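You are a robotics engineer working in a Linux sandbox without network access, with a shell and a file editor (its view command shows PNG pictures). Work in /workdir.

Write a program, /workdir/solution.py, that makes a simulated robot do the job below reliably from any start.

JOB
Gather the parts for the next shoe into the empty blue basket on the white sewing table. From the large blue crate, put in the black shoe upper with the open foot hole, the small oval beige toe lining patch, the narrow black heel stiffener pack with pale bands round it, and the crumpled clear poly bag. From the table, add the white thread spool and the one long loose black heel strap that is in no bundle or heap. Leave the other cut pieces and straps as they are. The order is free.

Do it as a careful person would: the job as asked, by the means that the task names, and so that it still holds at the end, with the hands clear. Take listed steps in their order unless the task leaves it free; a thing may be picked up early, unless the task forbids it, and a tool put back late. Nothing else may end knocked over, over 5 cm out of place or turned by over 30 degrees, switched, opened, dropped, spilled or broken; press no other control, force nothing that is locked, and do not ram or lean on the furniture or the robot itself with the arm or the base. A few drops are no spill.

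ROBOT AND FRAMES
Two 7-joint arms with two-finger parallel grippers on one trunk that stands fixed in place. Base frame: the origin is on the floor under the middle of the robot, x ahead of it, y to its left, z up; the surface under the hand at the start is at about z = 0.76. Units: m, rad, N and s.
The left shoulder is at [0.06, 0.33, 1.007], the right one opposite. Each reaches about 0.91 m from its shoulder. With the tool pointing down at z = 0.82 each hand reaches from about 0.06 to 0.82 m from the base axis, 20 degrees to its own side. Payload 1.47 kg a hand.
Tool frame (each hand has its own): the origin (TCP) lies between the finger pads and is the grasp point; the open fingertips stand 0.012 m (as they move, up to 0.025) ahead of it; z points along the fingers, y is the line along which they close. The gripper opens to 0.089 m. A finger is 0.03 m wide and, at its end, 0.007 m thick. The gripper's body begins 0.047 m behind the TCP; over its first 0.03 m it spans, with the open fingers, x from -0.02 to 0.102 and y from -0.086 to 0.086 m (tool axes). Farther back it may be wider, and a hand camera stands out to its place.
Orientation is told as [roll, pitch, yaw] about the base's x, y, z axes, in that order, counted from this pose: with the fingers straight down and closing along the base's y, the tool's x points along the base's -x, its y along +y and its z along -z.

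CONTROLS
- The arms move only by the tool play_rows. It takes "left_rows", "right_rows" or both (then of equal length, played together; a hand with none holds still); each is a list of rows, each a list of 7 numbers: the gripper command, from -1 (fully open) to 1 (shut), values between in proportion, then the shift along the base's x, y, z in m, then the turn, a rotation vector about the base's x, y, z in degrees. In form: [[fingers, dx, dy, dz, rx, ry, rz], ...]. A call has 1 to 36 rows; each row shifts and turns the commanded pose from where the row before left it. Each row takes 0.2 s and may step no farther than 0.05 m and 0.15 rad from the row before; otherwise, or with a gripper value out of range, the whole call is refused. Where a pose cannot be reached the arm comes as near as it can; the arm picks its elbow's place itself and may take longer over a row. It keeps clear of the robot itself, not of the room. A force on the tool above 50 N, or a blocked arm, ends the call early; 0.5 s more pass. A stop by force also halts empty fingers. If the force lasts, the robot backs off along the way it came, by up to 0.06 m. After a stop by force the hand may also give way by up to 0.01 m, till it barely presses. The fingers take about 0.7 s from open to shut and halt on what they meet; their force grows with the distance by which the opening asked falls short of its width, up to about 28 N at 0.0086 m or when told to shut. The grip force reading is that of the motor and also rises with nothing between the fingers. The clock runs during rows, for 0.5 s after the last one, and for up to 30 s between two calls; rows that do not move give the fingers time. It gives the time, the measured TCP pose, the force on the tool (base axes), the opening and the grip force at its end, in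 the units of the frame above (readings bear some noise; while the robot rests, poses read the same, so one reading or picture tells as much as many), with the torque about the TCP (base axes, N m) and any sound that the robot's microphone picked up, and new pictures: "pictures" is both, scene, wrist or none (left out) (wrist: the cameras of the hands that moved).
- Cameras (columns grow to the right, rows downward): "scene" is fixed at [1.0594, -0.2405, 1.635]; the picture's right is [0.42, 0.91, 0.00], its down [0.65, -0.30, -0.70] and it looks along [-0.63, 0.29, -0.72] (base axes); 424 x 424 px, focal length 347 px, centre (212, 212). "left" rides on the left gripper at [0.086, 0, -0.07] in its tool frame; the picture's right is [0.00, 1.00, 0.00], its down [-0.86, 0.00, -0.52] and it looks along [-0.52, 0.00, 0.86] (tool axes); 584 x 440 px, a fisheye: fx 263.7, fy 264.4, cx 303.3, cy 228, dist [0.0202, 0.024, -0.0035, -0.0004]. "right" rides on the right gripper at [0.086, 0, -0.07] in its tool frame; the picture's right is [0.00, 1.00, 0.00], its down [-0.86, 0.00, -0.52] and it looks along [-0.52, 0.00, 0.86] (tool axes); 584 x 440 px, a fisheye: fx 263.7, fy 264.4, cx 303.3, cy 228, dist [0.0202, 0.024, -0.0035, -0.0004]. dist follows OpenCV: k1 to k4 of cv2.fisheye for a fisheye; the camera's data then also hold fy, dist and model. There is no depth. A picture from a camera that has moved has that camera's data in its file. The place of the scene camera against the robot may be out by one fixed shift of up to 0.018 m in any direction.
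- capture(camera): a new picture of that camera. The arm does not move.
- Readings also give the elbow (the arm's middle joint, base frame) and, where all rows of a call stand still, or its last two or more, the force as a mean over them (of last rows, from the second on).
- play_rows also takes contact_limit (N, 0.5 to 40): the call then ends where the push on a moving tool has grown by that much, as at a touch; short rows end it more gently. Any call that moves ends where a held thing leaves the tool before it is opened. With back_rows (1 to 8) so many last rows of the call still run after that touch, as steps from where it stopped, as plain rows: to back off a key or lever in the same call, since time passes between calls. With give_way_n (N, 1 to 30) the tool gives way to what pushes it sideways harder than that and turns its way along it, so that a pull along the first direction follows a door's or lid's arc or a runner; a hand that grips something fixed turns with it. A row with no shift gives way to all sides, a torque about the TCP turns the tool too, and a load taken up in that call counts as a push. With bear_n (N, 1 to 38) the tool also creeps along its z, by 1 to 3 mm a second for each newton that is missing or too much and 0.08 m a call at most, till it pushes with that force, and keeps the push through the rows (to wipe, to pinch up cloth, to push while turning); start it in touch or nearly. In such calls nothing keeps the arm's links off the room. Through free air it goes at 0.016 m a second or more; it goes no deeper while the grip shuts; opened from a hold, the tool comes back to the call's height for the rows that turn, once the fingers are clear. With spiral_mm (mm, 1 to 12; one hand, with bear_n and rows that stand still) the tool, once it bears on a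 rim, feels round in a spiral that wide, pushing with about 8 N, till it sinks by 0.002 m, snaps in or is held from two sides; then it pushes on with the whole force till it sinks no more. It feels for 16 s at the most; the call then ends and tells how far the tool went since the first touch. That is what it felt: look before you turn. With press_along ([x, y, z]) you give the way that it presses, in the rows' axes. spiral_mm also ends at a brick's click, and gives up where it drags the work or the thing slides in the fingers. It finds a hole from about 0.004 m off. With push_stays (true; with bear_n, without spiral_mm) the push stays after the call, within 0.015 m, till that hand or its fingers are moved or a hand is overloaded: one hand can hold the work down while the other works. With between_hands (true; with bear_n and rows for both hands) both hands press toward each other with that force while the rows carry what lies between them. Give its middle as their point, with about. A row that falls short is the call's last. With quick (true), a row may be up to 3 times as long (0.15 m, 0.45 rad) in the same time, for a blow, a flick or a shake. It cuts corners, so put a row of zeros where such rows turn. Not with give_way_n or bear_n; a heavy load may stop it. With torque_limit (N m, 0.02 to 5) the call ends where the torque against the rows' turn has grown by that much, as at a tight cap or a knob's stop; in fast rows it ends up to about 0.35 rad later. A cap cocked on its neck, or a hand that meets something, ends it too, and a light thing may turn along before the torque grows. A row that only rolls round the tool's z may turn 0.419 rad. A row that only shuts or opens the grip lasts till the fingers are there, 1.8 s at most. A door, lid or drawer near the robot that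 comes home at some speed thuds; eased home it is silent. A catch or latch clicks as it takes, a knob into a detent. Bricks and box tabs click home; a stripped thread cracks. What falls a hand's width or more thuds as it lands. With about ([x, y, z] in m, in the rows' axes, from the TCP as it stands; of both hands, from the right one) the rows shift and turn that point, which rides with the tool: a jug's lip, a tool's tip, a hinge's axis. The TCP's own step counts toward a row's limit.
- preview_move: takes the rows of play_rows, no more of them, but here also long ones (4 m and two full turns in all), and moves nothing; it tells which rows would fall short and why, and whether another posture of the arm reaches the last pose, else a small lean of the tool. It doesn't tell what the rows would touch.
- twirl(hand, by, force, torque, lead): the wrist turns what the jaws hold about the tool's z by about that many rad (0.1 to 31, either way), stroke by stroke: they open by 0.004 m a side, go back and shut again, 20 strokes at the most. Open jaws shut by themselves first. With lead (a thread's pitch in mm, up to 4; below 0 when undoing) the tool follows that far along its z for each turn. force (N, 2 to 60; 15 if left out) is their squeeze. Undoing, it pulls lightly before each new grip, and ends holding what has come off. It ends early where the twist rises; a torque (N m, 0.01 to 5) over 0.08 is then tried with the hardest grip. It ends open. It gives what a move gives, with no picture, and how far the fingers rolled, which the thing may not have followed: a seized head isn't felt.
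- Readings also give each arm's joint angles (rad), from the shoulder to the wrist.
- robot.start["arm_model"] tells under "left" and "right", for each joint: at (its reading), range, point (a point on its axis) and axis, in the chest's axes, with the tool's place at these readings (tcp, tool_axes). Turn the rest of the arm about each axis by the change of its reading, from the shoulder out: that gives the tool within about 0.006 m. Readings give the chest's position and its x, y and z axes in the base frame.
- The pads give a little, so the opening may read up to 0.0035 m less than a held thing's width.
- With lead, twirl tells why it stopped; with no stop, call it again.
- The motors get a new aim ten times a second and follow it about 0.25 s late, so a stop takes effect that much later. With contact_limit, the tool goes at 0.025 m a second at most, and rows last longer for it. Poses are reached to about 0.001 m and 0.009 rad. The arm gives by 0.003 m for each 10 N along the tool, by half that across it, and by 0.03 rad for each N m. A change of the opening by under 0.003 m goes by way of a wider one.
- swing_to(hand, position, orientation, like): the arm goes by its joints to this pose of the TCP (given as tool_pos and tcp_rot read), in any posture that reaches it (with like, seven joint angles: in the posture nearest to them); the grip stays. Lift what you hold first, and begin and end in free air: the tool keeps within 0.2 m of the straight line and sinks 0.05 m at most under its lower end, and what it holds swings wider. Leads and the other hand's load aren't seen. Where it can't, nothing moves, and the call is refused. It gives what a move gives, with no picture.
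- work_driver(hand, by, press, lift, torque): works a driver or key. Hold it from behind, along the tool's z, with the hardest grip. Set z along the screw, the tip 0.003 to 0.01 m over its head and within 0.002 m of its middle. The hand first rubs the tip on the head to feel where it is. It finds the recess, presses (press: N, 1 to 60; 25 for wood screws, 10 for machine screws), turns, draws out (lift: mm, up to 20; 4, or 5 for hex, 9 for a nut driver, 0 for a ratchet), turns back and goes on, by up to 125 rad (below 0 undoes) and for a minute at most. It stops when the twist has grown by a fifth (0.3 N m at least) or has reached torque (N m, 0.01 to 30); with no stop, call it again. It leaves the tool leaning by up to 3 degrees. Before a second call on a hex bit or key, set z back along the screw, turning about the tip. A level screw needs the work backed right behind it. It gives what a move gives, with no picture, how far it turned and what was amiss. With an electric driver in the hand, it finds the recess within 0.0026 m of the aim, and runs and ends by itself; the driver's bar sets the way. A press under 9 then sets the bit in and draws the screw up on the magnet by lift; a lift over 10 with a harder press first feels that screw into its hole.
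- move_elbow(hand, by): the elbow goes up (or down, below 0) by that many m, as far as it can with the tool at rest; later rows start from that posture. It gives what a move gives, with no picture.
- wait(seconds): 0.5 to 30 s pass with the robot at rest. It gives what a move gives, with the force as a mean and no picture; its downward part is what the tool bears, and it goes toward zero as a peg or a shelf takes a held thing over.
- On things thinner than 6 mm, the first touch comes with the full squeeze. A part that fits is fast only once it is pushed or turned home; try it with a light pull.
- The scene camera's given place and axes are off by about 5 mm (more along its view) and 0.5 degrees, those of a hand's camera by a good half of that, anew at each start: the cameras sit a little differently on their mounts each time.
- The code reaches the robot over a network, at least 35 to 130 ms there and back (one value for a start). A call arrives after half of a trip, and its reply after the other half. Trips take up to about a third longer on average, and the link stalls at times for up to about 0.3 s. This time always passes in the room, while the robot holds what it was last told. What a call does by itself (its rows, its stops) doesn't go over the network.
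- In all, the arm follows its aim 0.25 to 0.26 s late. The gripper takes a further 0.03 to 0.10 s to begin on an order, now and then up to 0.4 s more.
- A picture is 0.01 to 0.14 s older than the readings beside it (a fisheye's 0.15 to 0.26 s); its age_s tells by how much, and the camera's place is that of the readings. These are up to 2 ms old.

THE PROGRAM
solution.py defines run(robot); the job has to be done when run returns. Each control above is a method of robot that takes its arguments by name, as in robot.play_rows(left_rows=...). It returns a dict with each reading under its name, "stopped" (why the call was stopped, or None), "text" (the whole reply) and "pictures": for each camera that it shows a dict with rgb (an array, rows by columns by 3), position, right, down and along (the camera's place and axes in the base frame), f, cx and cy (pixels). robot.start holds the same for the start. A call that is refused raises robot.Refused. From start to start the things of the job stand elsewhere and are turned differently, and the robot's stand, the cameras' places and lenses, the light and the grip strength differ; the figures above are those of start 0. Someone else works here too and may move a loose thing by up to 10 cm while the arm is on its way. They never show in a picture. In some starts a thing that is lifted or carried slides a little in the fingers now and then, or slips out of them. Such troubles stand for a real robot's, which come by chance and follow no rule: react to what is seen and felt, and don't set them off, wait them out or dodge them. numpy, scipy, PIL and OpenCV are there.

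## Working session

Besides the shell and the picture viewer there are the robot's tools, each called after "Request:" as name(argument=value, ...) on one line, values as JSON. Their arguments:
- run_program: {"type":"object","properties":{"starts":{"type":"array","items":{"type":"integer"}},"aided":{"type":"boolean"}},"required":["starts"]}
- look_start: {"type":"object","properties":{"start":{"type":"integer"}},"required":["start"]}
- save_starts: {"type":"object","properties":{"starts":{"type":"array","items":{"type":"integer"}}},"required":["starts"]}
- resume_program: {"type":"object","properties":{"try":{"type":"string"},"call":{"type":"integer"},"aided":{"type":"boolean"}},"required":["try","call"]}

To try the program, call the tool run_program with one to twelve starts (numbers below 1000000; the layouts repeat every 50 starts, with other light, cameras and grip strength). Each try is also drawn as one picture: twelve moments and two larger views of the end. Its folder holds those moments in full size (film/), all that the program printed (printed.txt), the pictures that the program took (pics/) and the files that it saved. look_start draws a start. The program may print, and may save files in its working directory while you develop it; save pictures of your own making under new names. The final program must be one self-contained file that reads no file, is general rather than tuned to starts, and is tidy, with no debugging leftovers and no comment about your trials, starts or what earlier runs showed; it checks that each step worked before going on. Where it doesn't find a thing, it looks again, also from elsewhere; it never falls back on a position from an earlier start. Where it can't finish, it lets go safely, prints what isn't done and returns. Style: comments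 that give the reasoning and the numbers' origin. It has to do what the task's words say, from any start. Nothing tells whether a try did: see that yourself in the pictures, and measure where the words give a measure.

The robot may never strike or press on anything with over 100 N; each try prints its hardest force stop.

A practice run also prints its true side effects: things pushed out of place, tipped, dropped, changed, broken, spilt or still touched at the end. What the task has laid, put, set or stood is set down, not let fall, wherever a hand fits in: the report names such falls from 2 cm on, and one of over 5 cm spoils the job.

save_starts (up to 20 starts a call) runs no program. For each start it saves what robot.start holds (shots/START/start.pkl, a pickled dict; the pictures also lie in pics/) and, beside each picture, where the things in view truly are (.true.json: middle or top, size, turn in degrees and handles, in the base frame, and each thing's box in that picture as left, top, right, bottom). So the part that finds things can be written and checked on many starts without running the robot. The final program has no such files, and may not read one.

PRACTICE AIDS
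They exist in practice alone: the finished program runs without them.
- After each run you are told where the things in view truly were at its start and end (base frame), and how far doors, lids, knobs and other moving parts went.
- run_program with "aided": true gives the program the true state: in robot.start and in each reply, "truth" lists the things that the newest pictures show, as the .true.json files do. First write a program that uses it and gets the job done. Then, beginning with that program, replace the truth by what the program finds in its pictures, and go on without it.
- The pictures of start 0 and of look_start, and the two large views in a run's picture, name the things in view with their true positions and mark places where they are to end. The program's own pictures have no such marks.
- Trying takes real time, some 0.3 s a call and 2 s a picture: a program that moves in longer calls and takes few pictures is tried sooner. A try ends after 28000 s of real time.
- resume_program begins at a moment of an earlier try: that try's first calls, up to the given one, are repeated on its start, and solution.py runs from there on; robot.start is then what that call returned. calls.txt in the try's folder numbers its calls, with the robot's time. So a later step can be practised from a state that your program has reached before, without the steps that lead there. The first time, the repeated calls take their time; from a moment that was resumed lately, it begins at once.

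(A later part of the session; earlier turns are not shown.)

```bash
cd /workdir && cat src/d1_pictures.py src/d2_furniture.py
```

```text
# ---------------------------------------------------------------------------------- pictures

class Picture:
    """One picture of a hand's fisheye camera."""

    def __init__(self, data):
        self.rgb = np.array(data["rgb"], np.float32)
        self.position = np.array(data["position"], float)
        self.axes = np.array([data["right"], data["down"], data["along"]], float)
        self.focal = np.array([data["f"], data["fy"]])
        self.middle = np.array([data["cx"], data["cy"]])
        self.dist = data["dist"]
        self.white = np.percentile(self.rgb, 97)  # the gripper's white body is in every picture

    def colours(self, points):
        """What the picture shows at these points of the room."""
        x, y, z = np.moveaxis((points - self.position) @ self.axes.T, -1, 0)
        aside = np.hypot(x, y) + 1e-9
        angle = np.arctan2(aside, z).clip(0, 1.4)
        radius = angle * np.polyval([*self.dist[::-1], 1], angle ** 2)
        pixels = np.float32(np.stack([x, y], -1) * (radius / aside)[..., None] * self.focal + self.middle)
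        return cv2.remap(self.rgb, pixels, None, cv2.INTER_LINEAR, borderValue=(np.nan,) * 3)

    def passing(self, xy, z, other_z):
        """Where the lines of sight through these points at the height z pass another height."""
        return self.position[:2] + (xy - self.position[:2]) * (self.position[2] - other_z) / (self.position[2] - z)


class Camera:
    """A hand's camera sits some millimetres off its given place; where it shows the open fingers tells how."""

    # Corners of one finger's outline as the camera's (right, down, along), with the mount true.
    FINGER = np.array([(454, 544, 1053), (460, 441, 1223), (447, 208, 1067), (518, 192, 1056), (532, 389, 730)]) / 1e4
    # Half the outline of the whole open hand, with a margin, in focal lengths from the centre.
    HAND = np.array([(0, 0.59), (0.4, 0.59), (0.32, 0.35), (0.37, 0.14), (0.45, 0.14), (0.64, 0.42), (1.2, 0.7), (0, 1)])
    OFFSETS = np.stack(np.meshgrid(*[steps(0.009, 0.001)] * 3), -1).reshape(-1, 3)

    def __init__(self):
        self.votes = np.zeros(len(self.OFFSETS))  # summed over all pictures: only the fingers stay in place

    def picture(self, data):
        """The picture with its true place; pixels that don't show the room are NaN."""
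        picture = Picture(data)
        start, end = self.FINGER[:-1], self.FINGER[1:]
        edge = np.linspace(start, end, 8)[1:-1]
        normal = np.cross(end, start)
        normal *= 0.0006 / np.linalg.norm(normal, axis=-1, keepdims=True)
        for mirror in ((1, 1, 1), (-1, 1, 1)):
            inner, outer = (picture.colours(picture.position + (points.reshape(-1, 3) * mirror - self.OFFSETS[:, None])
                                            @ picture.axes).mean(-1) for points in (edge - normal, edge + normal))
            self.votes += np.log((outer + 8) / (inner + 8)).clip(0, 0.8).mean(-1)
        picture.position += self.OFFSETS[self.votes.argmax()] @ picture.axes
        pixels = np.moveaxis(np.indices(picture.rgb.shape[:2])[::-1], 0, -1)
        hidden = np.uint8(np.linalg.norm((pixels - picture.middle) / picture.focal, axis=-1) > 1.13)  # black corners
        for side in (1, -1):
            cv2.fillPoly(hidden, [np.int32(self.HAND * (side, 1) * picture.focal + picture.middle)], 1)
        picture.rgb[hidden > 0] = np.nan
        return picture


def ramp(value, low, high):
    return np.clip((value - low) / (high - low), 0, 1)


def typical(values):
    values = values[np.isfinite(values)]
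    return np.median(values) if values.size else np.nan


class TopView:
    """A picture redrawn as seen from straight above, true to scale for things at the height z.

    Colours are judged by ratios, which hold under any brightness and any slight cast; the 30
    in their denominators calms dark pixels. keep, if given, tells which places are to be shown.
    """

    def __init__(self, picture, centre, reach, z, cell=0.002, keep=None):
        self.z, self.cell = z, cell
        self.xy = centre + np.stack(np.meshgrid(steps(reach, cell), steps(reach, cell), indexing="ij"), -1)
        rgb = picture.colours(with_z(self.xy, z))
        if keep:
            rgb[~keep(self.xy)] = np.nan
        self.r, self.g, self.b = r, g, b = np.moveaxis(rgb, -1, 0)
        self.light = (r + g + b) / 3
        self.shown = np.isfinite(self.light)
        self.warmth = (r - b) / (r + b + 30)  # beige 0.2, grey and black 0, the blue plastic -0.5
        self.pinkness = (r + b - 2 * g) / (r + b + 2 * g + 30)
        self.blueness = ramp(-self.warmth, 0.12, 0.32)
        self.blue = self.blueness > 0.5
        self.red = r > 1.8 * np.maximum(g, b) + 20

    def blur(self, image, size):
        """Smooth over the shown cells only."""
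        known = np.isfinite(image)
        total, weight = (cv2.GaussianBlur(np.float32(layer), (0, 0), size / self.cell)
                         for layer in (np.where(known, image, 0), known))
        return np.where(known, total / np.maximum(weight, 1e-6), np.nan)

    def disc(self, diameter):
        return cv2.getStructuringElement(cv2.MORPH_ELLIPSE, (2 * round(diameter / 2 / self.cell) + 1,) * 2)

    def shape(self, mask, operation, size):
        """Open, close or widen a mask with a disc of this diameter."""
        return cv2.morphologyEx(np.uint8(mask), operation, self.disc(size)) > 0

    def blobs(self, mask, least, most):
        """The mask's pieces with an area in this range, largest first: (its mask, the box round it)."""
        _, labels, stats, _ = cv2.connectedComponentsWithStats(np.uint8(mask))
        areas = stats[1:, cv2.CC_STAT_AREA] * self.cell ** 2
        for index in np.argsort(-areas):
            if least <= areas[index] <= most:
                piece = labels == index + 1
                yield piece, box_round(self.xy[piece], self.cell, self.z)

    def bordered(self, piece, mask, distance):
        """The share of the piece's surroundings, at about this distance, that is in the mask."""
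        ring = self.shape(piece, cv2.MORPH_DILATE, 2 * distance) & ~self.shape(piece, cv2.MORPH_DILATE, distance)
        return mask[ring].mean()

    def match(self, image, points, measure, angles, stride):
        """Where a pattern of points scores best in an image of this view: (centre, angle, score).

        points is rows by samples by (u, v). measure gets the image's values there, one array
        for each row with the samples as its last axis, and gives a score for each sample.
        """
        def score(values):
            return np.nan_to_num(measure(*values)).mean(-1)

        def misfit(pose):
            cells = (placed(points, pose[:2], pose[2] / lever) - self.xy[0, 0]) / self.cell
            return -score(ndimage.map_coordinates(image, np.moveaxis(cells, -1, 0), order=1, cval=np.nan))

        lever = np.linalg.norm(points, axis=-1).max()
        margin, skip = int(lever / self.cell) + 1, round(stride / self.cell)
        windows = np.lib.stride_tricks.sliding_window_view(np.float32(image), (2 * margin + 1,) * 2)[::skip, ::skip]
        guesses = []
        for angle in angles:
            cells = np.round(placed(points, 0, angle) / self.cell).astype(int) + margin
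            scores = score([windows[..., row[:, 0], row[:, 1]] for row in cells])
            best = np.array(np.unravel_index(scores.argmax(), scores.shape)) * skip + margin
            guesses.append((scores.max(), np.r_[self.xy[tuple(best)], angle * lever]))
        fits = [optimize.minimize(misfit, pose, method="Nelder-Mead", options={
            "initial_simplex": np.vstack([pose, pose + stride / 2 * np.eye(3)]), "xatol": 2e-4, "fatol": 1e-3})
            for _, pose in sorted(guesses, key=lambda guess: -guess[0])[:4]]
        best = min(fits, key=lambda fit: fit.fun)
        return best.x[:2], best.x[2] / lever, -best.fun


def box_round(points, cell, z):
    """The box round these level points, along their longest spread."""
    axes = np.linalg.eigh(np.cov(points.T))[1][:, ::-1]
    own = points @ axes
    centre = axes @ (own.min(0) + own.max(0)) / 2
    return Seen(centre, np.arctan2(axes[1, 0], axes[0, 0]), *(np.ptp(own, axis=0) + cell), z, z)


# ---------------------------------------------------------------------- finding the furniture

def rim_pattern(half, radius):
    """Points 0.006 inside and 0.006 outside a rounded rectangle."""
    straight = np.subtract(half, radius)
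    points = [(straight * (t, s), (0, s)) for s in (-1, 1) for t in np.linspace(-1, 1, 11)]
    points += [(straight * (s, t), (s, 0)) for s in (-1, 1) for t in np.linspace(-1, 1, 9)]
    points += [(straight * np.sign(n), n) for n in heading(np.arange(22.5, 360, 45) * DEG)]
    core, normal = (np.array(column) for column in zip(*points))
    return np.array([core + (radius + offset) * normal for offset in (-0.006, 0.006)])


def find_rim(picture, pattern, z, near, reach, angles):
    """(centre, angle, score) of a blue rim. The score is about 0.75 if all of it is in view."""
    def edge(inner, outer):
        return (inner - outer).clip(0)

    def search(pattern, near, reach, angles):
        view = TopView(picture, near, reach + np.linalg.norm(pattern, axis=-1).max() + 0.01, z, 0.003)
        mesh_holes = view.shape(view.blue, cv2.MORPH_CLOSE, 0.018) & ~view.blue
        return view.match(view.blur(np.where(mesh_holes, 1, view.blueness), 0.004), pattern, edge, angles, 0.009)

    centre, angle, score = search(pattern, near, reach, angles)
    # Seen from the side, the wall under the nearer rim stands out beyond it; fit again without that.
    inner, outer = placed(pattern, centre, angle)
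    slant = ((picture.position[:2] - outer) * (outer - inner) / 0.012).sum(-1) / (picture.position[2] - z)
    return *search(pattern[:, slant < 0.3], centre, 0.025, angle + steps(4, 2) * DEG)[:2], score


def find_basket(picture, near, reach, angles=np.arange(0, 180, 4) * DEG):
    # The rim is a roll 0.018 thick; its outline lies at half that height.
    centre, angle, score = find_rim(picture, rim_pattern(BASKET_RIM, 0.047), BASKET_RIM_Z - 0.009, near, reach, angles)
    return Basket(centre, angle), score


def find_crate(picture, near):
    half = np.divide(CRATE_SIZE, 2)
    centre, angle, score = find_rim(picture, rim_pattern(half, 0.045), CRATE_RIM_Z, near, 0.25, steps(12, 2) * DEG)
    return Crate(placed(-half, centre, angle), angle), score


def find_red(picture, crate):
    """Points under the rim of the red basket."""
    view = TopView(picture, crate.to_base(np.divide(CRATE_SIZE, 2)), 0.45, RED_TOP_Z, 0.004)
    return view.xy[view.shape(view.red, cv2.MORPH_OPEN, 0.016) & (crate.inside(view.xy) > 0)]
```

```bash
cd /workdir && cat src/d3_finders.py src/e_parts.py
```

```text
# -------------------------------------------------------------------------- finding the parts
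# Each finder gets a picture and the place and reach of the search, and gives a Seen or None.

def ground_view(picture, room, near, reach, ground, height):
    """A top view of things of this height on the table or the crate's floor, the basket left out."""
    z = ground + height

    def keep(xy):
        inside = room.crate.inside(xy)
        kept = (inside < -0.035) & ~room.crate.by_machine(xy) if ground == TABLE_Z else inside > CRATE_WALL - 0.01
        for level, half in ((BASKET_RIM_Z, BASKET_RIM), (BASKET_FLOOR_Z, BASKET_FLOOR)):
            kept &= room.basket.outside(picture.passing(xy, z, level), half) > 0.004
        return kept

    return TopView(picture, near, reach, z, keep=keep)


def table_tones(view):
    """Masks of what is as pale as the table, even in shadow, and of what is black."""
    plain = view.shown & ~view.blue
    table = np.percentile(view.light[plain], 75) if plain.any() else np.nan
    pale = plain & (view.light > 0.35 * table)
    tinge = np.abs(view.warmth - typical(view.warmth[pale]))
    return pale & (tinge < 0.1), plain & (view.light < 0.3 * table) & (tinge < 0.15)


def whiter_than_table(view):
    """The table is greenish: white things are 0.02 pinker than it, the straps' linings 0.06."""
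    pale, _ = table_tones(view)
    pinker = view.blur(np.where(pale, view.pinkness, np.nan), 0.002) - typical(view.pinkness[pale])
    return np.where(pinker < 0.033, pinker, 0)


def find_spool(picture, room, near, reach):
    view = ground_view(picture, room, near, reach, TABLE_Z, 0.025)
    # The spool fills the inner circle all round; the brush's white handle is narrower and greener.
    circles = np.multiply.outer([0.007, 0.016, 0.034], heading(np.arange(0, 360, 15) * DEG))
    pinker = whiter_than_table(view)
    centre, _, score = view.match(pinker, circles, lambda core, edge, table: (core + edge) / 2 - table, [0], 0.004)
    DEBUG["spool"] = score
    if score < 0.0135:
        return None
    return Seen(centre, 0.0, 0.041, 0.041, TABLE_Z, TABLE_Z + 0.052)


def find_strap(picture, room, near, reach):
    view = ground_view(picture, room, near, reach, TABLE_Z, 0.001)
    pale, black = table_tones(view)
    # The strap is at most 0.02 wide and has bare table on both sides; bundles and heaps don't.
    bare = view.shape(pale, cv2.MORPH_OPEN, 0.01)
    wide = view.shape(view.shape(black, cv2.MORPH_OPEN, 0.028), cv2.MORPH_DILATE, 0.01)
    pieces = [(view.bordered(piece, bare, 0.012), view.xy[piece], box)
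              for piece, box in view.blobs(black & ~wide, 0.0006, 0.004) if 0.07 < box.length < 0.19]
    alone, points, box = max(pieces, key=lambda piece: piece[0], default=(0, None, None))
    DEBUG["strap"] = alone
    if alone < 0.7:
        return None
    # Where one end is out of sight, the rest of the strap's 0.161 lies there.
    ends = box.to_base([(-box.length / 2 - 0.008, 0), (box.length / 2 + 0.008, 0)])
    free = [int(bare.flat[np.linalg.norm(view.xy - end, axis=-1).argmin()]) for end in ends]
    centre = box.to_base(((free[0] - free[1]) * max(0.161 - box.length, 0) / 2, 0))
    # It may lie in a curve, so the grip goes by the stretch nearest to its middle.
    distance = np.linalg.norm(points - centre, axis=-1)
    stretch = box_round(points[distance < distance.min() + 0.04], view.cell, TABLE_Z)
    along = heading(stretch.angle)
    centre = stretch.centre + along * ((centre - stretch.centre) @ along)
    return Seen(centre, stretch.angle, 0.161, 0.02, TABLE_Z, TABLE_Z + 0.003)


def beige_in(view):
    return (view.warmth - typical(view.warmth[~view.blue & ~view.red]) > 0.11) & ~view.red & (view.light > 50)


def find_patch(picture, room, near, reach):
    pack = find_pack(picture, room, near, reach)
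    for ground in (CRATE_FLOOR_Z, TABLE_Z):
        for bed in ([pack] if pack and pack.base == ground else []) + [None]:
            z = bed.top if bed else ground
            view = ground_view(picture, room, near, reach, ground, z - ground)
            for piece, box in view.blobs(view.shape(beige_in(view), cv2.MORPH_OPEN, 0.01), 0.004, 0.008):
                # An oval fills 0.8 of its box; the other cut pieces and the brush have other shapes.
                fill = piece.sum() * view.cell ** 2 / (box.length * box.width)
                DEBUG.setdefault("patch", []).append((z, box.length, box.width, fill))
                fits = 0.085 < box.length < 0.128 and 0.055 < box.width < 0.078 and fill > 0.75
                if fits and (bed is None or bed.covers(box.centre)):
                    return Seen(box.centre, box.angle, box.length, box.width, z, z + 0.003, bed)
    return None


def black_block(picture, room, near, reach, height):
    """The box round a black thing of the pack's or the upper's size that lies on the table."""
    view = ground_view(picture, room, near, reach, TABLE_Z, height)
    pale, black = table_tones(view)
    for piece, box in view.blobs(view.shape(black, cv2.MORPH_OPEN, 0.04), 0.009, 0.022):
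        if 0.16 < box.length < 0.24 and view.bordered(piece, pale, 0.016) > 0.5:
            return box
    return None


def find_pack(picture, room, near, reach):
    # Two pale bands run along its top, 0.034 apart; those of the boards under it run singly.
    bands = np.array([[(u, v) for u in steps(0.09, 0.01)] for v in (-0.017, 0.017)])
    for ground in (CRATE_FLOOR_Z, TABLE_Z):
        view = ground_view(picture, room, near, reach, ground, 0.06)
        tone = np.float32(np.log(np.nan_to_num(view.blur(view.light, 0.001)) + 8))
        around = cv2.morphologyEx(tone, cv2.MORPH_OPEN, view.disc(0.014))
        on_black = (np.exp(around) < 0.45 * picture.white) & (np.abs(view.warmth) < 0.1)
        ridge = ramp(tone - around, 0.04, 0.24) * view.shape(on_black, cv2.MORPH_ERODE, 0.008)
        ridge[view.shape(view.shape(beige_in(view), cv2.MORPH_OPEN, 0.04), cv2.MORPH_DILATE, 0.008)] = 0.4  # may hide them
        if ridge.any():
            centre, angle, score = view.match(ridge, bands, np.minimum, np.arange(0, 180, 3) * DEG, 0.004)
            DEBUG.setdefault("pack", []).append(score)
            if score > 0.45:
                return Seen(centre, angle, 0.19, 0.066, ground, ground + 0.06)
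    box = black_block(picture, room, near, reach, 0.04)  # on its side it shows no bands
    return box and Seen(box.centre, box.angle, 0.19, 0.066, TABLE_Z, TABLE_Z + 0.06)


def find_upper(picture, room, near, reach):
    # The foot hole is an egg of 0.113 x 0.053, blunt toward the toe and darker than its edge.
    around = np.arange(0, 360, 15) * DEG
    egg = np.array([heading(around) * (0.0565 + grow, 0.0265 + grow) for grow in (-0.004, 0.004)])
    egg[..., 1] *= 1 + 0.2 * np.cos(around)
    for ground in (CRATE_FLOOR_Z, TABLE_Z):
        view = ground_view(picture, room, near, reach, ground, 0.024)
        black = (view.light < 0.45 * picture.white) & ~view.blue
        tone = view.blur(np.log(np.where(black, view.light, np.nan) + 8), 0.0015)
        if black.any():
            hole, angle, score = view.match(tone, egg, lambda inner, outer: ramp(outer - inner, 0, 0.35),
                                            np.arange(0, 360, 8) * DEG, 0.006)
            DEBUG.setdefault("upper", []).append(score)
            if score > 0.6:
                return Seen(hole + 0.0315 * heading(angle), angle, 0.21, 0.095, ground, ground + 0.032)
    return None


def find_bag(picture, room, near, reach):
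    view = ground_view(picture, room, near, reach, CRATE_FLOOR_Z, 0.02)
    plain = ~view.blue & ~view.red & ~beige_in(view)
    black = plain & (view.light < 2.1 * typical(view.light[plain]))  # the bag is 3.5 times as light
    for piece, box in view.blobs(view.shape(plain & view.shown & ~black, cv2.MORPH_OPEN, 0.02), 0.002, 0.022):
        DEBUG.setdefault("bag", []).append((piece.sum() * 4e-6, box.length, box.width, view.bordered(piece, black, 0.012)))
        if box.length < 0.19 and view.bordered(piece, black, 0.012) > 0.4:
            return Seen(box.centre, box.angle, box.length, box.width, CRATE_FLOOR_Z, CRATE_FLOOR_Z + 0.053)
    view = ground_view(picture, room, near, reach, TABLE_Z, 0.02)
    for piece, box in view.blobs(view.shape(whiter_than_table(view) > 0.01, cv2.MORPH_OPEN, 0.04), 0.005, 0.022):
        if box.length < 0.19 and view.bordered(piece, table_tones(view)[0], 0.016) > 0.6:
            return Seen(box.centre, box.angle, box.length, box.width, TABLE_Z, TABLE_Z + 0.053)
    return None


def basket_contents(picture, basket):
    """The areas of black, beige and pale things that show inside the basket."""
    z = BASKET_FLOOR_Z + 0.025
    view = TopView(picture, basket.centre, 0.26, z,
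                   keep=lambda xy: basket.outside(picture.passing(xy, z, BASKET_RIM_Z), BASKET_MOUTH) < 0)
    plain = view.shown & (view.warmth > -0.25)
    beige = plain & (view.warmth > 0.1)
    black = plain & ~beige & (view.light < 0.33 * picture.white)
    # The table shows pale through the holes of the mesh, which are under 0.012 wide.
    masks = {"black": (black, 0.004), "beige": (beige, 0.012), "pale": (plain & ~beige & ~black, 0.016)}
    return {tone: view.shape(mask, cv2.MORPH_OPEN, size).sum() * view.cell ** 2 for tone, (mask, size) in masks.items()}


# --------------------------------------------------------------------------------- the parts

@dataclass
class Pinch:
    """One way to grip a part."""
    gap: float  # opening of the fingers on the way down
    along: float = 0.0  # place on the part, from its middle
    across: float = 0.0
    turn: float = None  # of the hand from closing across the part; None if any will do
    lean: float = 0.0  # how far the hand may lean
    cost: float = 0.0
    step: float = 0.0  # how much lower the finger nearer to the part's end has to stand


@dataclass
class Part:
    name: str
    find: callable
    in_crate: bool  # where the job says that it lies
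    tone: str
    area: float  # m² of that tone that it adds to the basket, at the least: a third of its own
    pinches: list
    tip: float  # how far the part may be tipped when it is set down
    depth: float  # of the TCP below a solid part's top; 0 for a soft part, pinched on its bed
    press: float  # N with which the fingertips bear on that bed while they shut
    spot: tuple  # place in the basket: toward the spool's end, toward the pack's side
    bed: float = 0.0  # height of what lies there already


# The basket's floor is 0.275 x 0.195. The pack (0.19 x 0.066) and the spool share one long
# side and the upper (0.21 x 0.095) takes the other, with the flat parts under it and the bag
# on it, so that nothing reaches the rim. The spool may stand on the strap and the patch lies
# on the pack, which gives the order.
SPOOL = Part("white thread spool", find_spool, False, "pale", 0.0005,
             [Pinch(0.075, lean=32 * DEG)], 2 * DEG, 0.02, 0, (0.1, 0.042))
# Fingers that shut along the strap raise a loop that lies deep between the pads. Shutting
# across it they hold only its edges, but need less room beside the basket.
STRAP = Part("long loose heel strap", find_strap, False, "black", 0.0005,
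             [Pinch(0.06, u, turn=90 * DEG) for u in steps(0.04, 0.01)]
             + [Pinch(0.035, u, turn=0, lean=16 * DEG, cost=6) for u in steps(0.06, 0.01)],
             24 * DEG, 0, 4, (-0.01, -0.04))
# The patch (0.116 long) is as wide as the pack under it, so only its ends offer an edge. One
# fingertip stands 0.007 beyond an end and pushes it; the other pins the patch, which buckles.
PATCH = Part("toe lining patch", find_patch, True, "beige", 0.002,
             [Pinch(0.07, s * 0.03, turn=90 * DEG, step=0.0015) for s in (-1, 1)]
             + [Pinch(0.085, turn=0, lean=16 * DEG, cost=6)],
             30 * DEG, 0, 7, (0.0, -0.04))
# One finger goes into the foot hole; the wall beside it runs 14 degrees off the upper's axis.
UPPER = Part("shoe upper", find_upper, True, "black", 0.005,
             [Pinch(0.055, -0.018, s * 0.035, s * 14 * DEG, 16 * DEG) for s in (-1, 1)],
             24 * DEG, 0, 2, (-0.005, -0.048))
PACK = Part("black heel stiffener pack", find_pack, True, "black", 0.005,
            [Pinch(OPEN, turn=0, lean=16 * DEG)], 10 * DEG, 0.003, 0, (-0.035, 0.042))
BAG = Part("empty poly bag", find_bag, True, "pale", 0.002,
           [Pinch(0.07, u, v, lean=32 * DEG) for u in steps(0.045, 0.015) for v in steps(0.03, 0.015)],
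           30 * DEG, 0, 2, (-0.04, -0.04), 0.025)
PARTS = (SPOOL, STRAP, PATCH, UPPER, PACK, BAG)
```

```bash
cd /workdir && cat src/f_plan.py
```

```text
# ---------------------------------------------------------------------------------- planning

@dataclass
class Pose:
    p: np.ndarray
    axes: np.ndarray
    gap: float
    cost: float = 0.0


def crowding(clearance):
    """Cost of passing this near to a wall. The basket's place is known to about 0.005."""
    return np.where(clearance < 0.006, np.inf, 4 * (1 - np.minimum(clearance, 0.026) / 0.026) ** 2)


def grips(arm, part, pinch, seen, room):
    """The poses in which this arm can take the part with this pinch."""
    if part is BAG and (abs(pinch.along) > seen.length / 3 or abs(pinch.across) > seen.width / 3):
        return []  # it is crumpled smaller than that
    yaws = np.arange(0, 360, 20) * DEG if pinch.turn is None else seen.angle + pinch.turn + np.array([0, np.pi])
    yaw, pitch = (grid.ravel() for grid in np.meshgrid(yaws, steps(pinch.lean, 8 * DEG).round(6)))
    xy = seen.to_base((pinch.along, pinch.across))
    axes = tool_axes(yaw, pitch)
    roll = np.sign(axes[:, :2, 1] @ (xy - seen.centre)) * pinch.step / pinch.gap
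    axes = axes @ rotation(np.multiply.outer(roll, [1.0, 0.0, 0.0]))
    # A soft part is met by the fingertips; when they lean, by their lower corners.
    contact = np.stack([-0.015 * np.sign(pitch), 0 * pitch, 0 * pitch + fingertip(pinch.gap)], -1)
    if part.depth:
        p = np.tile(with_z(xy, seen.top - part.depth), (len(axes), 1))
    else:
        p = with_z(xy, seen.base) - np.einsum("nij,nj->ni", axes, contact)
    good = arm.can_stretch(p + 0.02 * UP, axes) & arm.can_twist(p, axes)
    if seen.bed:
        for side in (-1, 1):  # both fingertips need their footing on it
            good &= seen.bed.covers(xy + side * (pinch.gap / 2 + 0.01) * axes[:, :2, 1])
    if not good.any():
        return []
    p, axes, pitch = p[good], axes[good], pitch[good]
    cost = pinch.cost + (pitch / (16 * DEG)) ** 2 + (np.hypot(pinch.along, pinch.across) / 0.04) ** 2
    cost += 0.1 * np.abs(arm.twist(p, axes) - np.pi)
    # The pack may stand so near a wall that the fingers have to draw it off first.
    cost += crowding(room.hand_clearance(arm, p + (0.02 * UP if part is PACK else 0), axes, pinch.gap))
    return [Pose(p[i], axes[i], pinch.gap, cost[i]) for i in np.flatnonzero(np.isfinite(cost))]


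def release_gap(part, seen, grip):
    """Opening that frees the part and still fits between the basket's walls."""
    return min(seen.width + 0.014 if part.depth else 0.06, grip.gap)


def best_place(arm, part, seen, grip, basket, room):
    """The pose in which the part, held like this, lies at its spot in the basket, or None."""
    # The pack's side is the one nearer to the left arm, which alone reaches into the crate
    # and cannot tip the pack much; the spool's end is the farther one for the same reason.
    lengthwise = np.array([-1, 1]) * np.sign(basket.to_own((0.06, 0.33)))
    round_part = part.pinches[0].turn is None
    turns = np.arange(0, 360, 20) * DEG if round_part else basket.angle - seen.angle + np.array([0, np.pi])
    options = np.array([(du, dv, turn) for du in steps(0.012, 0.012) for dv in steps(0.016, 0.008) for turn in turns])
    spot = np.multiply(part.spot, lengthwise) + options[:, :2]
    turn = about_z(options[:, 2])
    held = grip.p - with_z(seen.centre, seen.base)
    p = with_z(basket.to_base(spot), BASKET_FLOOR_Z + part.bed) + turn @ held
    axes, lean = arm.leaned(p + 0.02 * UP, turn @ grip.axes)
    cost = (lean / max(part.tip, 10 * DEG)) ** 2 + (np.hypot(*options[:, :2].T) / 0.012) ** 2
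    cost += 0.1 * np.abs(arm.twist(p, axes) - arm.twist(grip.p, grip.axes))
    gap = release_gap(part, seen, grip)
    cost += crowding(room.hand_clearance(arm, p, axes, gap))
    cost[(lean > part.tip + 1e-6) | ~arm.can_twist(p, axes)] = np.inf
    best = np.argmin(cost)
    return Pose(p[best], axes[best], gap, cost[best]) if np.isfinite(cost[best]) else None


def best_grip(arms, part, seen, basket, room):
    """(arm, grip) that serves best for both taking and placing. The first arm is preferred."""
    best, least = None, np.inf
    for extra, arm in enumerate(arms):
        options = [grip for pinch in part.pinches for grip in grips(arm, part, pinch, seen, room)]
        for grip in sorted(options, key=lambda grip: grip.cost)[:60]:
            if extra + grip.cost >= least:
                break
            place = best_place(arm, part, seen, grip, basket, room)
            if place and extra + grip.cost + place.cost < least:
                best, least = (arm, grip), extra + grip.cost + place.cost
    if best is None:
        raise Setback("no arm can take it from there to the basket")
    return best


def way_out(seen, room):
    """The shortest level shift that draws the part from under the rim of either basket."""
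    for distance in np.arange(0, 0.13, 0.01):
        shifts = distance * heading(np.arange(0, 360, 15) * DEG)
        clear = room.from_rims(seen.outline() + shifts[:, None]).min(-1)
        if clear.max() > 0.006:
            return with_z(shifts[np.argmax(clear)], 0.0)
    return np.zeros(3)
```

```bash
cd /workdir && cat src/g_job.py
```

```text
# ----------------------------------------------------------------------------------- the job

def viewpoint(camera, target):
    """Tool pose that puts the hand's camera at this place with the target in clear view."""
    sight = np.subtract(target, camera)
    # The camera looks 31 degrees off the fingers' way; aiming 8 degrees short of that puts
    # the target above the part of the picture that the fingers hide.
    axes = tool_axes(np.arctan2(sight[1], sight[0]), 23 * DEG - np.arctan2(np.hypot(*sight[:2]), -sight[2]))
    return camera - axes @ (0.086, 0, -0.07), axes


def alike(p, axes, other_p, other_axes):
    """Whether two poses are within 0.03 and 25 degrees of each other."""
    return np.linalg.norm(p - other_p) < 0.03 and np.trace(axes @ other_axes.T) > 1 + 2 * np.cos(25 * DEG)


class Job:
    # Places of the camera and of what it looks at, in the crate's axes; the first sees the most.
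    OVER_CRATE = [((0.31, 0.19), (0.23, 0.19)), ((0.2, 0.0), (0.31, 0.14)), ((0.2, 0.42), (0.25, 0.28))]
    OVER_TABLE = [((0.29, -0.15), (0.21, -0.15)), ((0.08, 0.0), (0.02, -0.14)), ((0.13, -0.36), (0.09, -0.31))]

    def __init__(self, robot):
        self.robot = robot
        self.left = Arm(robot, "left")
        self.worker, self.watcher = self.left, Arm(robot, "right")
        self.basket = self.crate = self.red = self.contents = None
        self.taken_at = None  # the pose in which the part now in the hand was gripped
        self.done = {}

    def room(self):
        return Room(self.basket, self.crate, self.red)

    def stand_aside(self, arm):
        """Out of the other arm's way, with the whole basket in view."""
        y = arm.side * max(0.45, arm.side * self.basket.centre[1] + 0.42)
        arm.swing(*viewpoint(np.array([0.3, y, 1.25]), with_z(self.basket.centre, BASKET_RIM_Z)))
        arm.settled = False  # rows from this close to the shoulder would swivel the elbow

    def employ(self, arm):
        if arm is not self.worker:
            self.stand_aside(self.worker)
            self.worker, self.watcher = self.watcher, self.worker

    def look(self, camera, target, height=1.08):
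        self.worker.set_gap(OPEN)
        self.worker.travel(*viewpoint(with_z(camera, height), with_z(target, CRATE_RIM_Z)))
        return self.worker.look()

    def survey(self):
        """Find the basket on the right and the crate on the left."""
        pictures = [arm.camera.picture(self.robot.start["pictures"][arm.name]) for arm in (self.worker, self.watcher)]
        self.basket = max((find_basket(picture, *RIGHT_SIDE) for picture in pictures), key=lambda fit: fit[1])[0]
        self.stand_aside(self.watcher)
        self.look_in_basket()
        for y in (0.38, 0.25, 0.5):
            picture = self.look((0.72, y), (0.64, y))
            self.crate, score = find_crate(picture, np.array([0.8, y + 0.07]))
            DEBUG["crate"] = score
            if score > 0.2:  # a good fit gives 0.33: its far half is out of view
                self.red = find_red(picture, self.crate)
                return
        raise Setback("the crate was not found")

    def look_in_basket(self):
        """Take the basket's place and contents from straight above it."""
        for _ in range(3):
            over = self.basket.centre
            picture = self.look(over + 0.01 * heading(self.worker.bearing(over)), over, 1.13)
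            self.basket, score = find_basket(picture, over, 0.13)
            DEBUG["basket"] = score
            if score < 0.35:
                self.basket = find_basket(self.watcher.look(), *RIGHT_SIDE)[0]
            elif np.linalg.norm(self.basket.centre - over) < 0.035:
                self.contents = basket_contents(picture, self.basket)
                return
        raise Setback("the basket was not found")

    def watch_basket(self):
        """From aside the basket's place is known to 0.018 only, so lesser moves don't count."""
        basket, score = find_basket(self.watcher.look(), self.basket.centre, 0.13)
        DEBUG["watch"] = score
        moved = (np.linalg.norm(basket.centre - self.basket.centre) > 0.022
                 or abs(np.sin(basket.angle - self.basket.angle)) > 0.15)
        if moved and score > 0.3:
            self.basket = basket

    def outlook(self, place):
        """A picture from one of the listed places, and the place and reach of what it shows."""
        if place in self.OVER_CRATE:
            self.employ(self.left)
        camera, target = self.crate.to_base(place)
        return self.look(camera, target), self.room(), target, 0.42

    def search(self, part):
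        """Where the part lies. One from the crate may also have slipped onto the table."""
        both = [place for pair in zip(self.OVER_CRATE, self.OVER_TABLE) for place in pair]
        for place in both if part.in_crate else self.OVER_TABLE:
            seen = part.find(*self.outlook(place))
            if seen:
                return seen
        raise Lost("it was not found")

    def plan(self, part, seen):
        return best_grip((self.worker, self.watcher), part, seen, self.basket, self.room())

    def approach(self, part):
        """Bring a hand over the part. It may have been moved meanwhile, so look from there."""
        seen, still = self.search(part), False
        arm, grip = self.plan(part, seen)
        for _ in range(4):
            self.employ(arm)
            arm.set_gap(OPEN)
            arm.travel(with_z(grip.p[:2], seen.top + 0.11), grip.axes)
            close = part.find(arm.look(), self.room(), seen.centre, 0.24)
            if not close and still:  # seen twice in the same place, and only hidden from here
                return seen, grip
            earlier, seen = seen, close or self.search(part)
            still = np.linalg.norm(seen.centre - earlier.centre) < 0.02
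            arm, grip = self.plan(part, seen)
            if arm is self.worker and alike(with_z(grip.p[:2], seen.top + 0.11), grip.axes, arm.p, arm.axes):
                return seen, grip
        raise Setback("it was not where it had been seen")

    def take(self, part, seen, grip):
        arm = self.worker
        arm.set_gap(grip.gap)
        # Fast to 0.015 over the part's top, then by feel.
        ready = with_z(grip.p[:2], max(seen.top + fingertip(grip.gap), grip.p[2]) + 0.015)
        arm.move((with_z(grip.p[:2], arm.p[2]), grip.axes), (ready, grip.axes), step=0.025)
        if part is PACK:
            self.draw_off_wall(seen)
        if part.depth:
            # Less than 0.01 of the pads on the part is too little to carry it by.
            if arm.lower(grip.p[2], 4) and arm.p[2] - fingertip(seen.width) > seen.top - 0.01:
                raise Setback("a finger met something on the way down")
            arm.grip(0)
            across = arm.axes[:2, 1]
            seen.centre = seen.centre + across * ((arm.p[:2] - seen.centre) @ across)  # the pads centre it
        else:
            arm.lower(grip.p[2] - 0.015, 3)
            for _ in range(3):  # a fold that slides out between the pads ends the call early
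                if not arm.grip(0, rows=6, bear_n=part.press):
                    break
        self.check_hold(part)
        self.taken_at = Pose(arm.p, arm.axes, grip.gap)
        lifted = arm.p + 0.02 * UP
        out = lifted + way_out(seen, self.room())
        arm.move((lifted, arm.axes), (out, arm.axes), (out + 0.04 * UP, arm.axes), step=0.015)
        self.check_hold(part)

    def draw_off_wall(self, seen):
        """The gap between pack and crate takes a fingertip (0.007) but no whole finger (0.014)."""
        arm = self.worker
        across = heading(seen.angle + np.pi / 2)
        space = [self.crate.inside(seen.centre + s * across * seen.width / 2) - CRATE_WALL for s in (-1, 1)]
        if self.crate.inside(seen.centre) < 0 or min(space) > 0.025:
            return
        away = with_z(across if space[0] < space[1] else -across, 0.0)
        # The fingertip starts 0.006 off the pack, where a miss puts it on the crate's rounded
        # rim and not on the pack. Bearing down lightly, it slides into the gap.
        arm.move((arm.p + away * (OPEN / 2 - seen.width / 2 - 0.006), arm.axes))
        arm.lower(seen.top, 3)
        arm.play([[arm.fingers, *(away * 0.0006), 0, 0, 0]] * 12, bear_n=3)
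        start = arm.p
        arm.move((start + away * 0.014, arm.axes), (start + away * 0.009, arm.axes), step=0.0025)

    def check_hold(self, part):
        # Empty fingers shut to 0.0003; the thinnest hold, the upper's wall, reads 0.0013.
        if self.worker.reading("finger_gap") < (0.02 if part.depth else 0.0007):
            raise Setback("the fingers are empty")

    def put(self, part, seen):
        arm, grip = self.worker, self.taken_at
        # A soft part may hang straight down from the pinch, and even a strap can shove the basket.
        hang = np.linalg.norm(seen.outline() - grip.p[:2], axis=-1).max()
        height = max(TRAVEL_Z, BASKET_RIM_Z + 0.02 + fingertip(0) + hang)
        for looked in (False, True):
            place = best_place(arm, part, seen, grip, self.basket, self.room())
            if place is None:
                raise Setback("its place in the basket is out of reach")
            # Coming down from over the part's middle lays a hanging end out behind the hand.
            middle = place.axes @ grip.axes.T @ with_z(seen.centre - grip.p[:2], 0.0)
            entry = place.p[:2] + (middle[:2] if part in (STRAP, BAG) else 0)
            arm.travel(with_z(entry, height), place.axes, height)
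            self.check_hold(part)
            if not looked:
                self.watch_basket()
        arm.move((with_z(entry, place.p[2] + max(hang - 0.02, 0.06)), place.axes),
                 (place.p + 0.035 * UP, place.axes), step=0.025)
        self.set_down(part, place.p[2], place.gap)

    def set_down(self, part, z, gap):
        """Lower till the part rests, let go, and draw the fingers out slowly."""
        arm = self.worker
        arm.lower(z - 0.015, 2 if part is SPOOL else 4)  # a soft part's hanging ends push back a little
        self.check_hold(part)
        if not part.depth:
            arm.move((arm.p + 0.003 * UP, arm.axes))  # so that the opening fingers drag nothing
        arm.grip(gap, rows=4)
        self.taken_at = None
        arm.move((arm.p + 0.04 * UP, arm.axes), (arm.p + 0.075 * UP, arm.axes), step=0.015)

    def recover(self, part):
        """End with an empty hand in free air; a part still held goes back where it lay."""
        arm, grip = self.worker, self.taken_at
        try:
            self.check_hold(part)
            if grip:
                settled, arm.settled = arm.settled, True  # no swing with a load
                arm.travel(grip.p + 0.03 * UP, grip.axes, SWING_Z + 0.05)
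                self.set_down(part, grip.p[2], grip.gap)
                arm.settled = settled
        except Setback:
            pass
        self.taken_at = None
        arm.grip(part.pinches[0].gap)
        arm.move((with_z(arm.p[:2], max(arm.p[2], TRAVEL_Z)), arm.axes), step=0.025)

    def fetch(self, part):
        seen, grip = self.approach(part)
        self.take(part, seen, grip)
        self.put(part, seen)

    def gather(self, part):
        """True once the basket shows the part. One that slips may fall into it, so look after every try."""
        before, setback = self.contents, None
        for _ in range(4):
            setback = tried(part.name, self.fetch, part)
            if setback:
                tried(part.name, self.recover, part)
            if not tried(part.name, self.look_in_basket) and self.contents[part.tone] - before[part.tone] > part.area:
                return True
            if isinstance(setback, Lost):
                break
        return False

    def left_outside(self):
        """The parts that a last look finds in the crate or on the table."""
        looks = [self.outlook(places[0]) for places in (self.OVER_TABLE, self.OVER_CRATE)]
        return [part for part in PARTS if any(part.find(*look) for look in looks)]

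    def do(self):
        self.survey()
        for part in PARTS:
            self.done[part.name] = self.gather(part)
        for part in self.left_outside():
            self.done[part.name] = self.gather(part)


def tried(what, step, *arguments):
    """Run the step; gives its setback, if it had one."""
    try:
        step(*arguments)
    except Setback as setback:
        print(f"{what}: {setback}")
        return setback
    return None


def run(robot):
    job = Job(robot)
    tried("the job", job.do)
    missing = [part.name for part in PARTS if not job.done.get(part.name)]
    print("Not seen in the basket: " + ", ".join(missing) if missing else "All six parts are in the basket.")
```

```bash
cd /workdir && cat dev/spy.py dev/env.py dev/tf.py dev/mont.py dev/smoke.py; ls runs; ls runs/018_start100 runs/018_start100/pics | head -100
```

```text
# ======== temporary logging (truth, when given, is only written to the log)
import json,time
np.set_printoptions(precision=4,suppress=True,linewidth=200)
LOG=open('log.txt','w');TR=open('truth.jsonl','w');TRUTH={};LABEL=['start'];DEBUG={}
def log(*a): print(*a,file=LOG,flush=True)
class Spy:
    def __init__(s,r): s.r=r;s.start=r.start;s.Refused=r.Refused;s.n=0;s.note(r.start)
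    def note(s,o):
        for t in o.get('truth',[]): TRUTH[t['name']]=t
        for k,p in (o.get('pictures') or {}).items():
            print(json.dumps(dict(cam=k,label=LABEL[0],position=list(map(float,p['position'])),truth=o.get('truth'))),file=TR,flush=True)
    def __getattr__(s,n):
        def f(**k):
            s.n+=1
            try: o=getattr(s.r,n)(**k)
            except s.Refused as e: log('REFUSED',n,e);raise
            s.note(o)
            h='left' if 'left_rows' in k or k.get('hand')=='left' else 'right'
            if 'time' in o:
                log(s.n,'%.1f'%o['time'],n[:4],h[0],len(k.get(h+'_rows',[])),{a:b for a,b in k.items() if a in('contact_limit','bear_n','pictures')} or '',np.array(o[h+'_tool_pos']),np.degrees(o[h+'_tcp_rot']).round(),'F',o[h+'_force'],'gap',o[h+'_finger_gap'],o[h+'_grip_force'],'q',np.round(o[h+'_joint angles'],1),(o['stopped'] or '')[:90])
            return o
        return f
def short(t): return t and {k:v for k,v in t.items() if k in('centre','yaw','tilt','top_z')}
def spy_part(part):
    f=part.find
    def g(*a):
        DEBUG.clear();r=f(*a);log('   FIND',part.name,r and (r.centre,round(r.angle/DEG),round(r.length,3),round(r.width,3),r.base,bool(r.bed)),{k:np.round(v,3).tolist() for k,v in DEBUG.items()},'true',short(TRUTH.get(part.name)));return r
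    part.find=g
for p_ in PARTS: spy_part(p_)
def spy(name,label,after=None):
    f=getattr(Job,name)
    def g(self,*a):
        old=LABEL[0];LABEL[0]=label(*a);log('==',name,LABEL[0])
        try: return f(self,*a)
        finally:
            LABEL[0]=old
            if after: after(self)
    setattr(Job,name,g)
def lb(self): log('   BASKET',self.basket.centre,round(self.basket.angle/DEG,1),{k:round(float(DEBUG[k]),2) for k in('basket','watch') if k in DEBUG},'true',short(TRUTH.get('blue basket')),self.contents and {k:round(float(v),4) for k,v in self.contents.items()});DEBUG.clear()
spy('search',lambda p:'search '+p.name);spy('approach',lambda p:'close '+p.name);spy('look_in_basket',lambda:'check',lb);spy('watch_basket',lambda:'watch',lb)
spy('survey',lambda:'survey',lambda self:log('   CRATE',self.crate.corner,self.crate.angle/DEG,DEBUG,short(TRUTH.get(PACK.name))));spy('left_outside',lambda:'sweep');spy('recover',lambda p:'recover '+p.name)
run_=run
def run(robot):
    t=time.time();run_(Spy(robot));print('wall %.0f'%(time.time()-t))
import sys,glob,time,json,pickle
sys.path.insert(0,'dev')
from data import *
import cam
for f in ['a_head','b_arm','c_room']+sorted(x[4:-3] for x in glob.glob('src/d*.py'))+['e_parts','f_plan','g_job']:
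    exec(compile(open(f'src/{f}.py').read(),f,'exec'))
CAMS={}
def pic(p,calib=True):
    key=(p.split('/pics')[0],p.split('_')[-1]);d=cam.load(p)
    if key not in CAMS:
        CAMS[key]=c=Camera()
        for q in sorted(glob.glob(key[0]+'/pics/*'+key[1]))[:3]: c.picture(cam.load(q))
    P=CAMS[key].picture(d)
    if not calib: P.position=d['position']
    return P
def wrap(a,per=180): return (a+per/2)%per-per/2
def show(v,g=0.8): return cam.gam(np.nan_to_num(np.stack([v.r,v.g,v.b],-1)).clip(0,255),g)
DEBUG={}
def true_seen(part,TRUTH):
    t=TRUTH[part.name];c=np.array(t['centre'])
    if 'corners' in t:
        P=np.array(t['corners']);(cx,cy),(a,b),ang=cv2.minAreaRect((P[:,:2]*1000).astype(np.float32))
        if a<b: a,b,ang=b,a,ang+90
        base=min((CRATE_FLOOR_Z,0.719,TABLE_Z),key=lambda z:abs(z-P[:,2].min()))
        if part is PATCH: a,b=113,67
        if part is UPPER:
            m=[(P[0]+P[1])/2,(P[2]+P[3])/2,(P[1]+P[2])/2,(P[0]+P[3])/2]
            d=max((m[0]-m[1],m[2]-m[3]),key=np.linalg.norm)[:2];mid=P.mean(0)[:2]
            if d@(mid-c[:2])<0:d=-d
            return Seen(mid,np.arctan2(d[1],d[0]),0.21,0.095,base,t['top_z'])
        return Seen(c[:2] if part in(UPPER,STRAP) else np.array([cx,cy])/1000,ang*DEG,a/1000,b/1000,base,t['top_z'])
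    s=t['size'];return Seen(c[:2],(t['yaw']+90)*DEG,s[1],s[0],*t['foot_top_z'])
class Rm:
    def __init__(s,b,c): s.basket,s.crate=b,c
def with_state(A):
    "adds accumulated truth and room"
    out=[];run=None
    for p,l,t in A:
        r=p.split('/pics')[0]
        if r!=run:
            run=r;T={}
            for q,_,u in A:
                if q.startswith(r+'/'):
                    for k,v in u.items(): T.setdefault(k,v)
            off=np.array(T[PACK.name]['centre'][:2])-[0.679,0.247]
        T={**T,**t};b=T['blue basket']
        out.append((p,l,T,Rm(Basket(b['centre'][:2],b['yaw']*DEG),Crate(off+(0.41,0.168),0.)),set(t)))
    return out
FIND={SPOOL.name:find_spool,STRAP.name:find_strap,PATCH.name:find_patch,UPPER.name:find_upper,PACK.name:find_pack,BAG.name:find_bag}
exec(open('dev/env.py').read())
import warnings
np.set_printoptions(precision=3,suppress=True,linewidth=200)
key=sys.argv[1];pat=sys.argv[2] if len(sys.argv)>2 else 'runs/013_*'
part=[p for p in PARTS if key in p.name][0]
for kind in ('search','close'):
  for p,l,T,room,now in with_state(all_pics(pat)):
    if l!=kind+' '+part.name: continue
    P=pic(p);s=true_seen(part,T);DEBUG.clear();t0=time.time()
    near,reach=(P.position[:2]-(0.05,0),0.42) if kind=='search' else (s.centre+0.01,0.22)
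    f=FIND[part.name](P,room,near,reach)
    e='none' if f is None else (np.round(1000*(f.centre-s.centre)),round(wrap((f.angle-s.angle)/DEG,360 if part is UPPER else 180)),round(f.base-s.base,3),f.bed and np.round(1000*(f.bed.centre-true_seen(PACK,T).centre)))
    print(kind,p[9:].replace('/pics','')[:-4],e,{k:np.array(v).round(4 if k=='spool' else 3).tolist() for k,v in DEBUG.items()},'%.1fs'%(time.time()-t0),np.round(1000*(P.position-cam.load(p)['position'])@P.axes.T))
import sys,cv2,numpy as np,glob
# usage: mont.py out cols scale gamma files...
out,cols,sc,gm=sys.argv[1],int(sys.argv[2]),float(sys.argv[3]),float(sys.argv[4])
ims=[]
for f in sys.argv[5:]:
    im=cv2.imread(f); im=(255*(im/255.)**gm).astype(np.uint8)
    im=cv2.resize(im,None,fx=sc,fy=sc,interpolation=cv2.INTER_CUBIC if sc>1 else cv2.INTER_AREA)
    cv2.putText(im,'/'.join(f.split('/')[-3:]).replace('/pics','').replace('.png',''),(3,14),0,0.5,(0,255,255),1); ims.append(im)
H=max(i.shape[0] for i in ims);W=max(i.shape[1] for i in ims)
ims=[np.pad(i,((0,H-i.shape[0]),(0,W-i.shape[1]),(0,0))) for i in ims]
while len(ims)%cols: ims.append(np.zeros_like(ims[0]))
cv2.imwrite(out,np.vstack([np.hstack(ims[r:r+cols]) for r in range(0,len(ims),cols)]))
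"replays pictures of an earlier run to a fake robot: catches plain errors only"
import sys,os,pickle,runpy,glob
sys.path.insert(0,'/workdir/dev')
import numpy as np,cam
from data import all_pics
from scipy.spatial.transform import Rotation as R
run=sys.argv[1] if len(sys.argv)>1 else 'runs/013_start102';k=int(run.split('start')[1])%50
A=[(os.path.abspath(p),l) for p,l,t in all_pics(run) if 'scene' not in p];D={p:cam.load(p) for p,l in A}
class Fake:
    class Refused(Exception): pass
    def __init__(s):
        s.start=pickle.load(open(f'shots/{k}/start.pkl','rb'));s.r={a:b for a,b in s.start.items() if a!='pictures'};s.r.update(stopped=None,text='')
    def pic(s,h):
        ax=R.from_euler('xyz',s.r[h+'_tcp_rot']).as_matrix()@np.diag([-1,1,-1]);c=s.r[h+'_tool_pos']+ax@(0.086,0,-0.07);lab=G['LABEL'][0] if 'LABEL' in G else ''
        p=min(A,key=lambda a:np.linalg.norm(D[a[0]]['position']-c)+(0 if a[1].startswith(lab) else 0.1))[0];return {h:dict(D[p],dist=np.array(D[p]['dist']))}
    def play_rows(s,left_rows=None,right_rows=None,pictures=None,**o):
        for h,rows in (('left',left_rows),('right',right_rows)):
            for r in rows or []:
                assert np.linalg.norm(r[1:4])<=0.05 and np.linalg.norm(r[4:])<=8.59 and abs(r[0])<=1 and len(rows)<=36,r
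                s.r[h+'_tool_pos']=np.add(s.r[h+'_tool_pos'],r[1:4]);s.r[h+'_tcp_rot']=(R.from_rotvec(r[4:],degrees=True)*R.from_euler('xyz',s.r[h+'_tcp_rot'])).as_euler('xyz');s.r[h+'_finger_gap']=max(0.03,(1-r[0])*0.0445);hh=h
        return dict(s.r,pictures=s.pic(hh) if pictures else {})
    def swing_to(s,hand,position,orientation,like):
        s.r[hand+'_tool_pos']=np.array(position);s.r[hand+'_tcp_rot']=orientation;return dict(s.r)
f=Fake();os.makedirs('/tmp/smoke',exist_ok=True);os.chdir('/tmp/smoke');G={'__name__':'sol'};exec(compile(open('/workdir/solution.py').read(),'solution.py','exec'),G);G['run'](f)
003_start0
004_start0
005_start0
006_start0
007_start104
007_start113
007_start122
007_start155
007_start158
007_start162
007_start52
007_start53
007_start60
007_start65
007_start71
007_start78
008_start0
008_start15
008_start22
008_start3
009_start1
009_start15
009_start2
009_start22
009_start4
009_start5
009_start6
009_start7
010_start2
010_start7
011_start10
011_start18
011_start21
011_start3
011_start59
011_start63
011_start77
011_start8
012_start18
012_start21
012_start25
012_start7
013_start102
013_start109
013_start125
013_start14
013_start53
013_start60
013_start68
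013_start81
014_start53
015_start53
016_start53
017_start100
017_start51
017_start54
017_start55
018_start100
018_start51
018_start54
018_start55
runs/018_start100:
calls.txt
film
film.png
log.txt
pics
printed.txt
solution.py
truth.jsonl

runs/018_start100/pics:
000_left.json
000_left.png
000_right.json
000_right.png
000_scene.json
000_scene.png
006_left.json
006_left.png
009_left.json
009_left.png
011_left.json
011_left.png
014_left.json
014_left.png
023_right.json
023_right.png
031_left.json
031_left.png
033_left.json
033_left.png
037_left.json
037_left.png
045_right.json
045_right.png
054_left.json
054_left.png
056_left.json
056_left.png
059_left.json
059_left.png
068_right.json
068_right.png
077_left.json
077_left.png
079_left.json
079_left.png
082_left.json
082_left.png
091_right.json
091_right.png
099_left.json
099_left.png
102_left.json
102_left.png
104_left.json
104_left.png
115_left.json
115_left.png
118_left.json
118_left.png
120_left.json
120_left.png
132_right.json
132_right.png
138_left.json
138_left.png
141_left.json
141_left.png
143_left.json
143_left.png
147_left.json
147_left.png
154_right.json
154_right.png
162_left.json
162_left.png
164_left.json
164_left.png
166_left.json
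166_left.png
167_left.json
167_left.png
170_left.json
170_left.png
173_left.json
173_left.png
175_left.json
175_left.png
178_left.json
178_left.png
181_left.json
181_left.png
183_left.json
183_left.png
185_left.json
185_left.png
189_left.json
189_left.png
191_left.json
```

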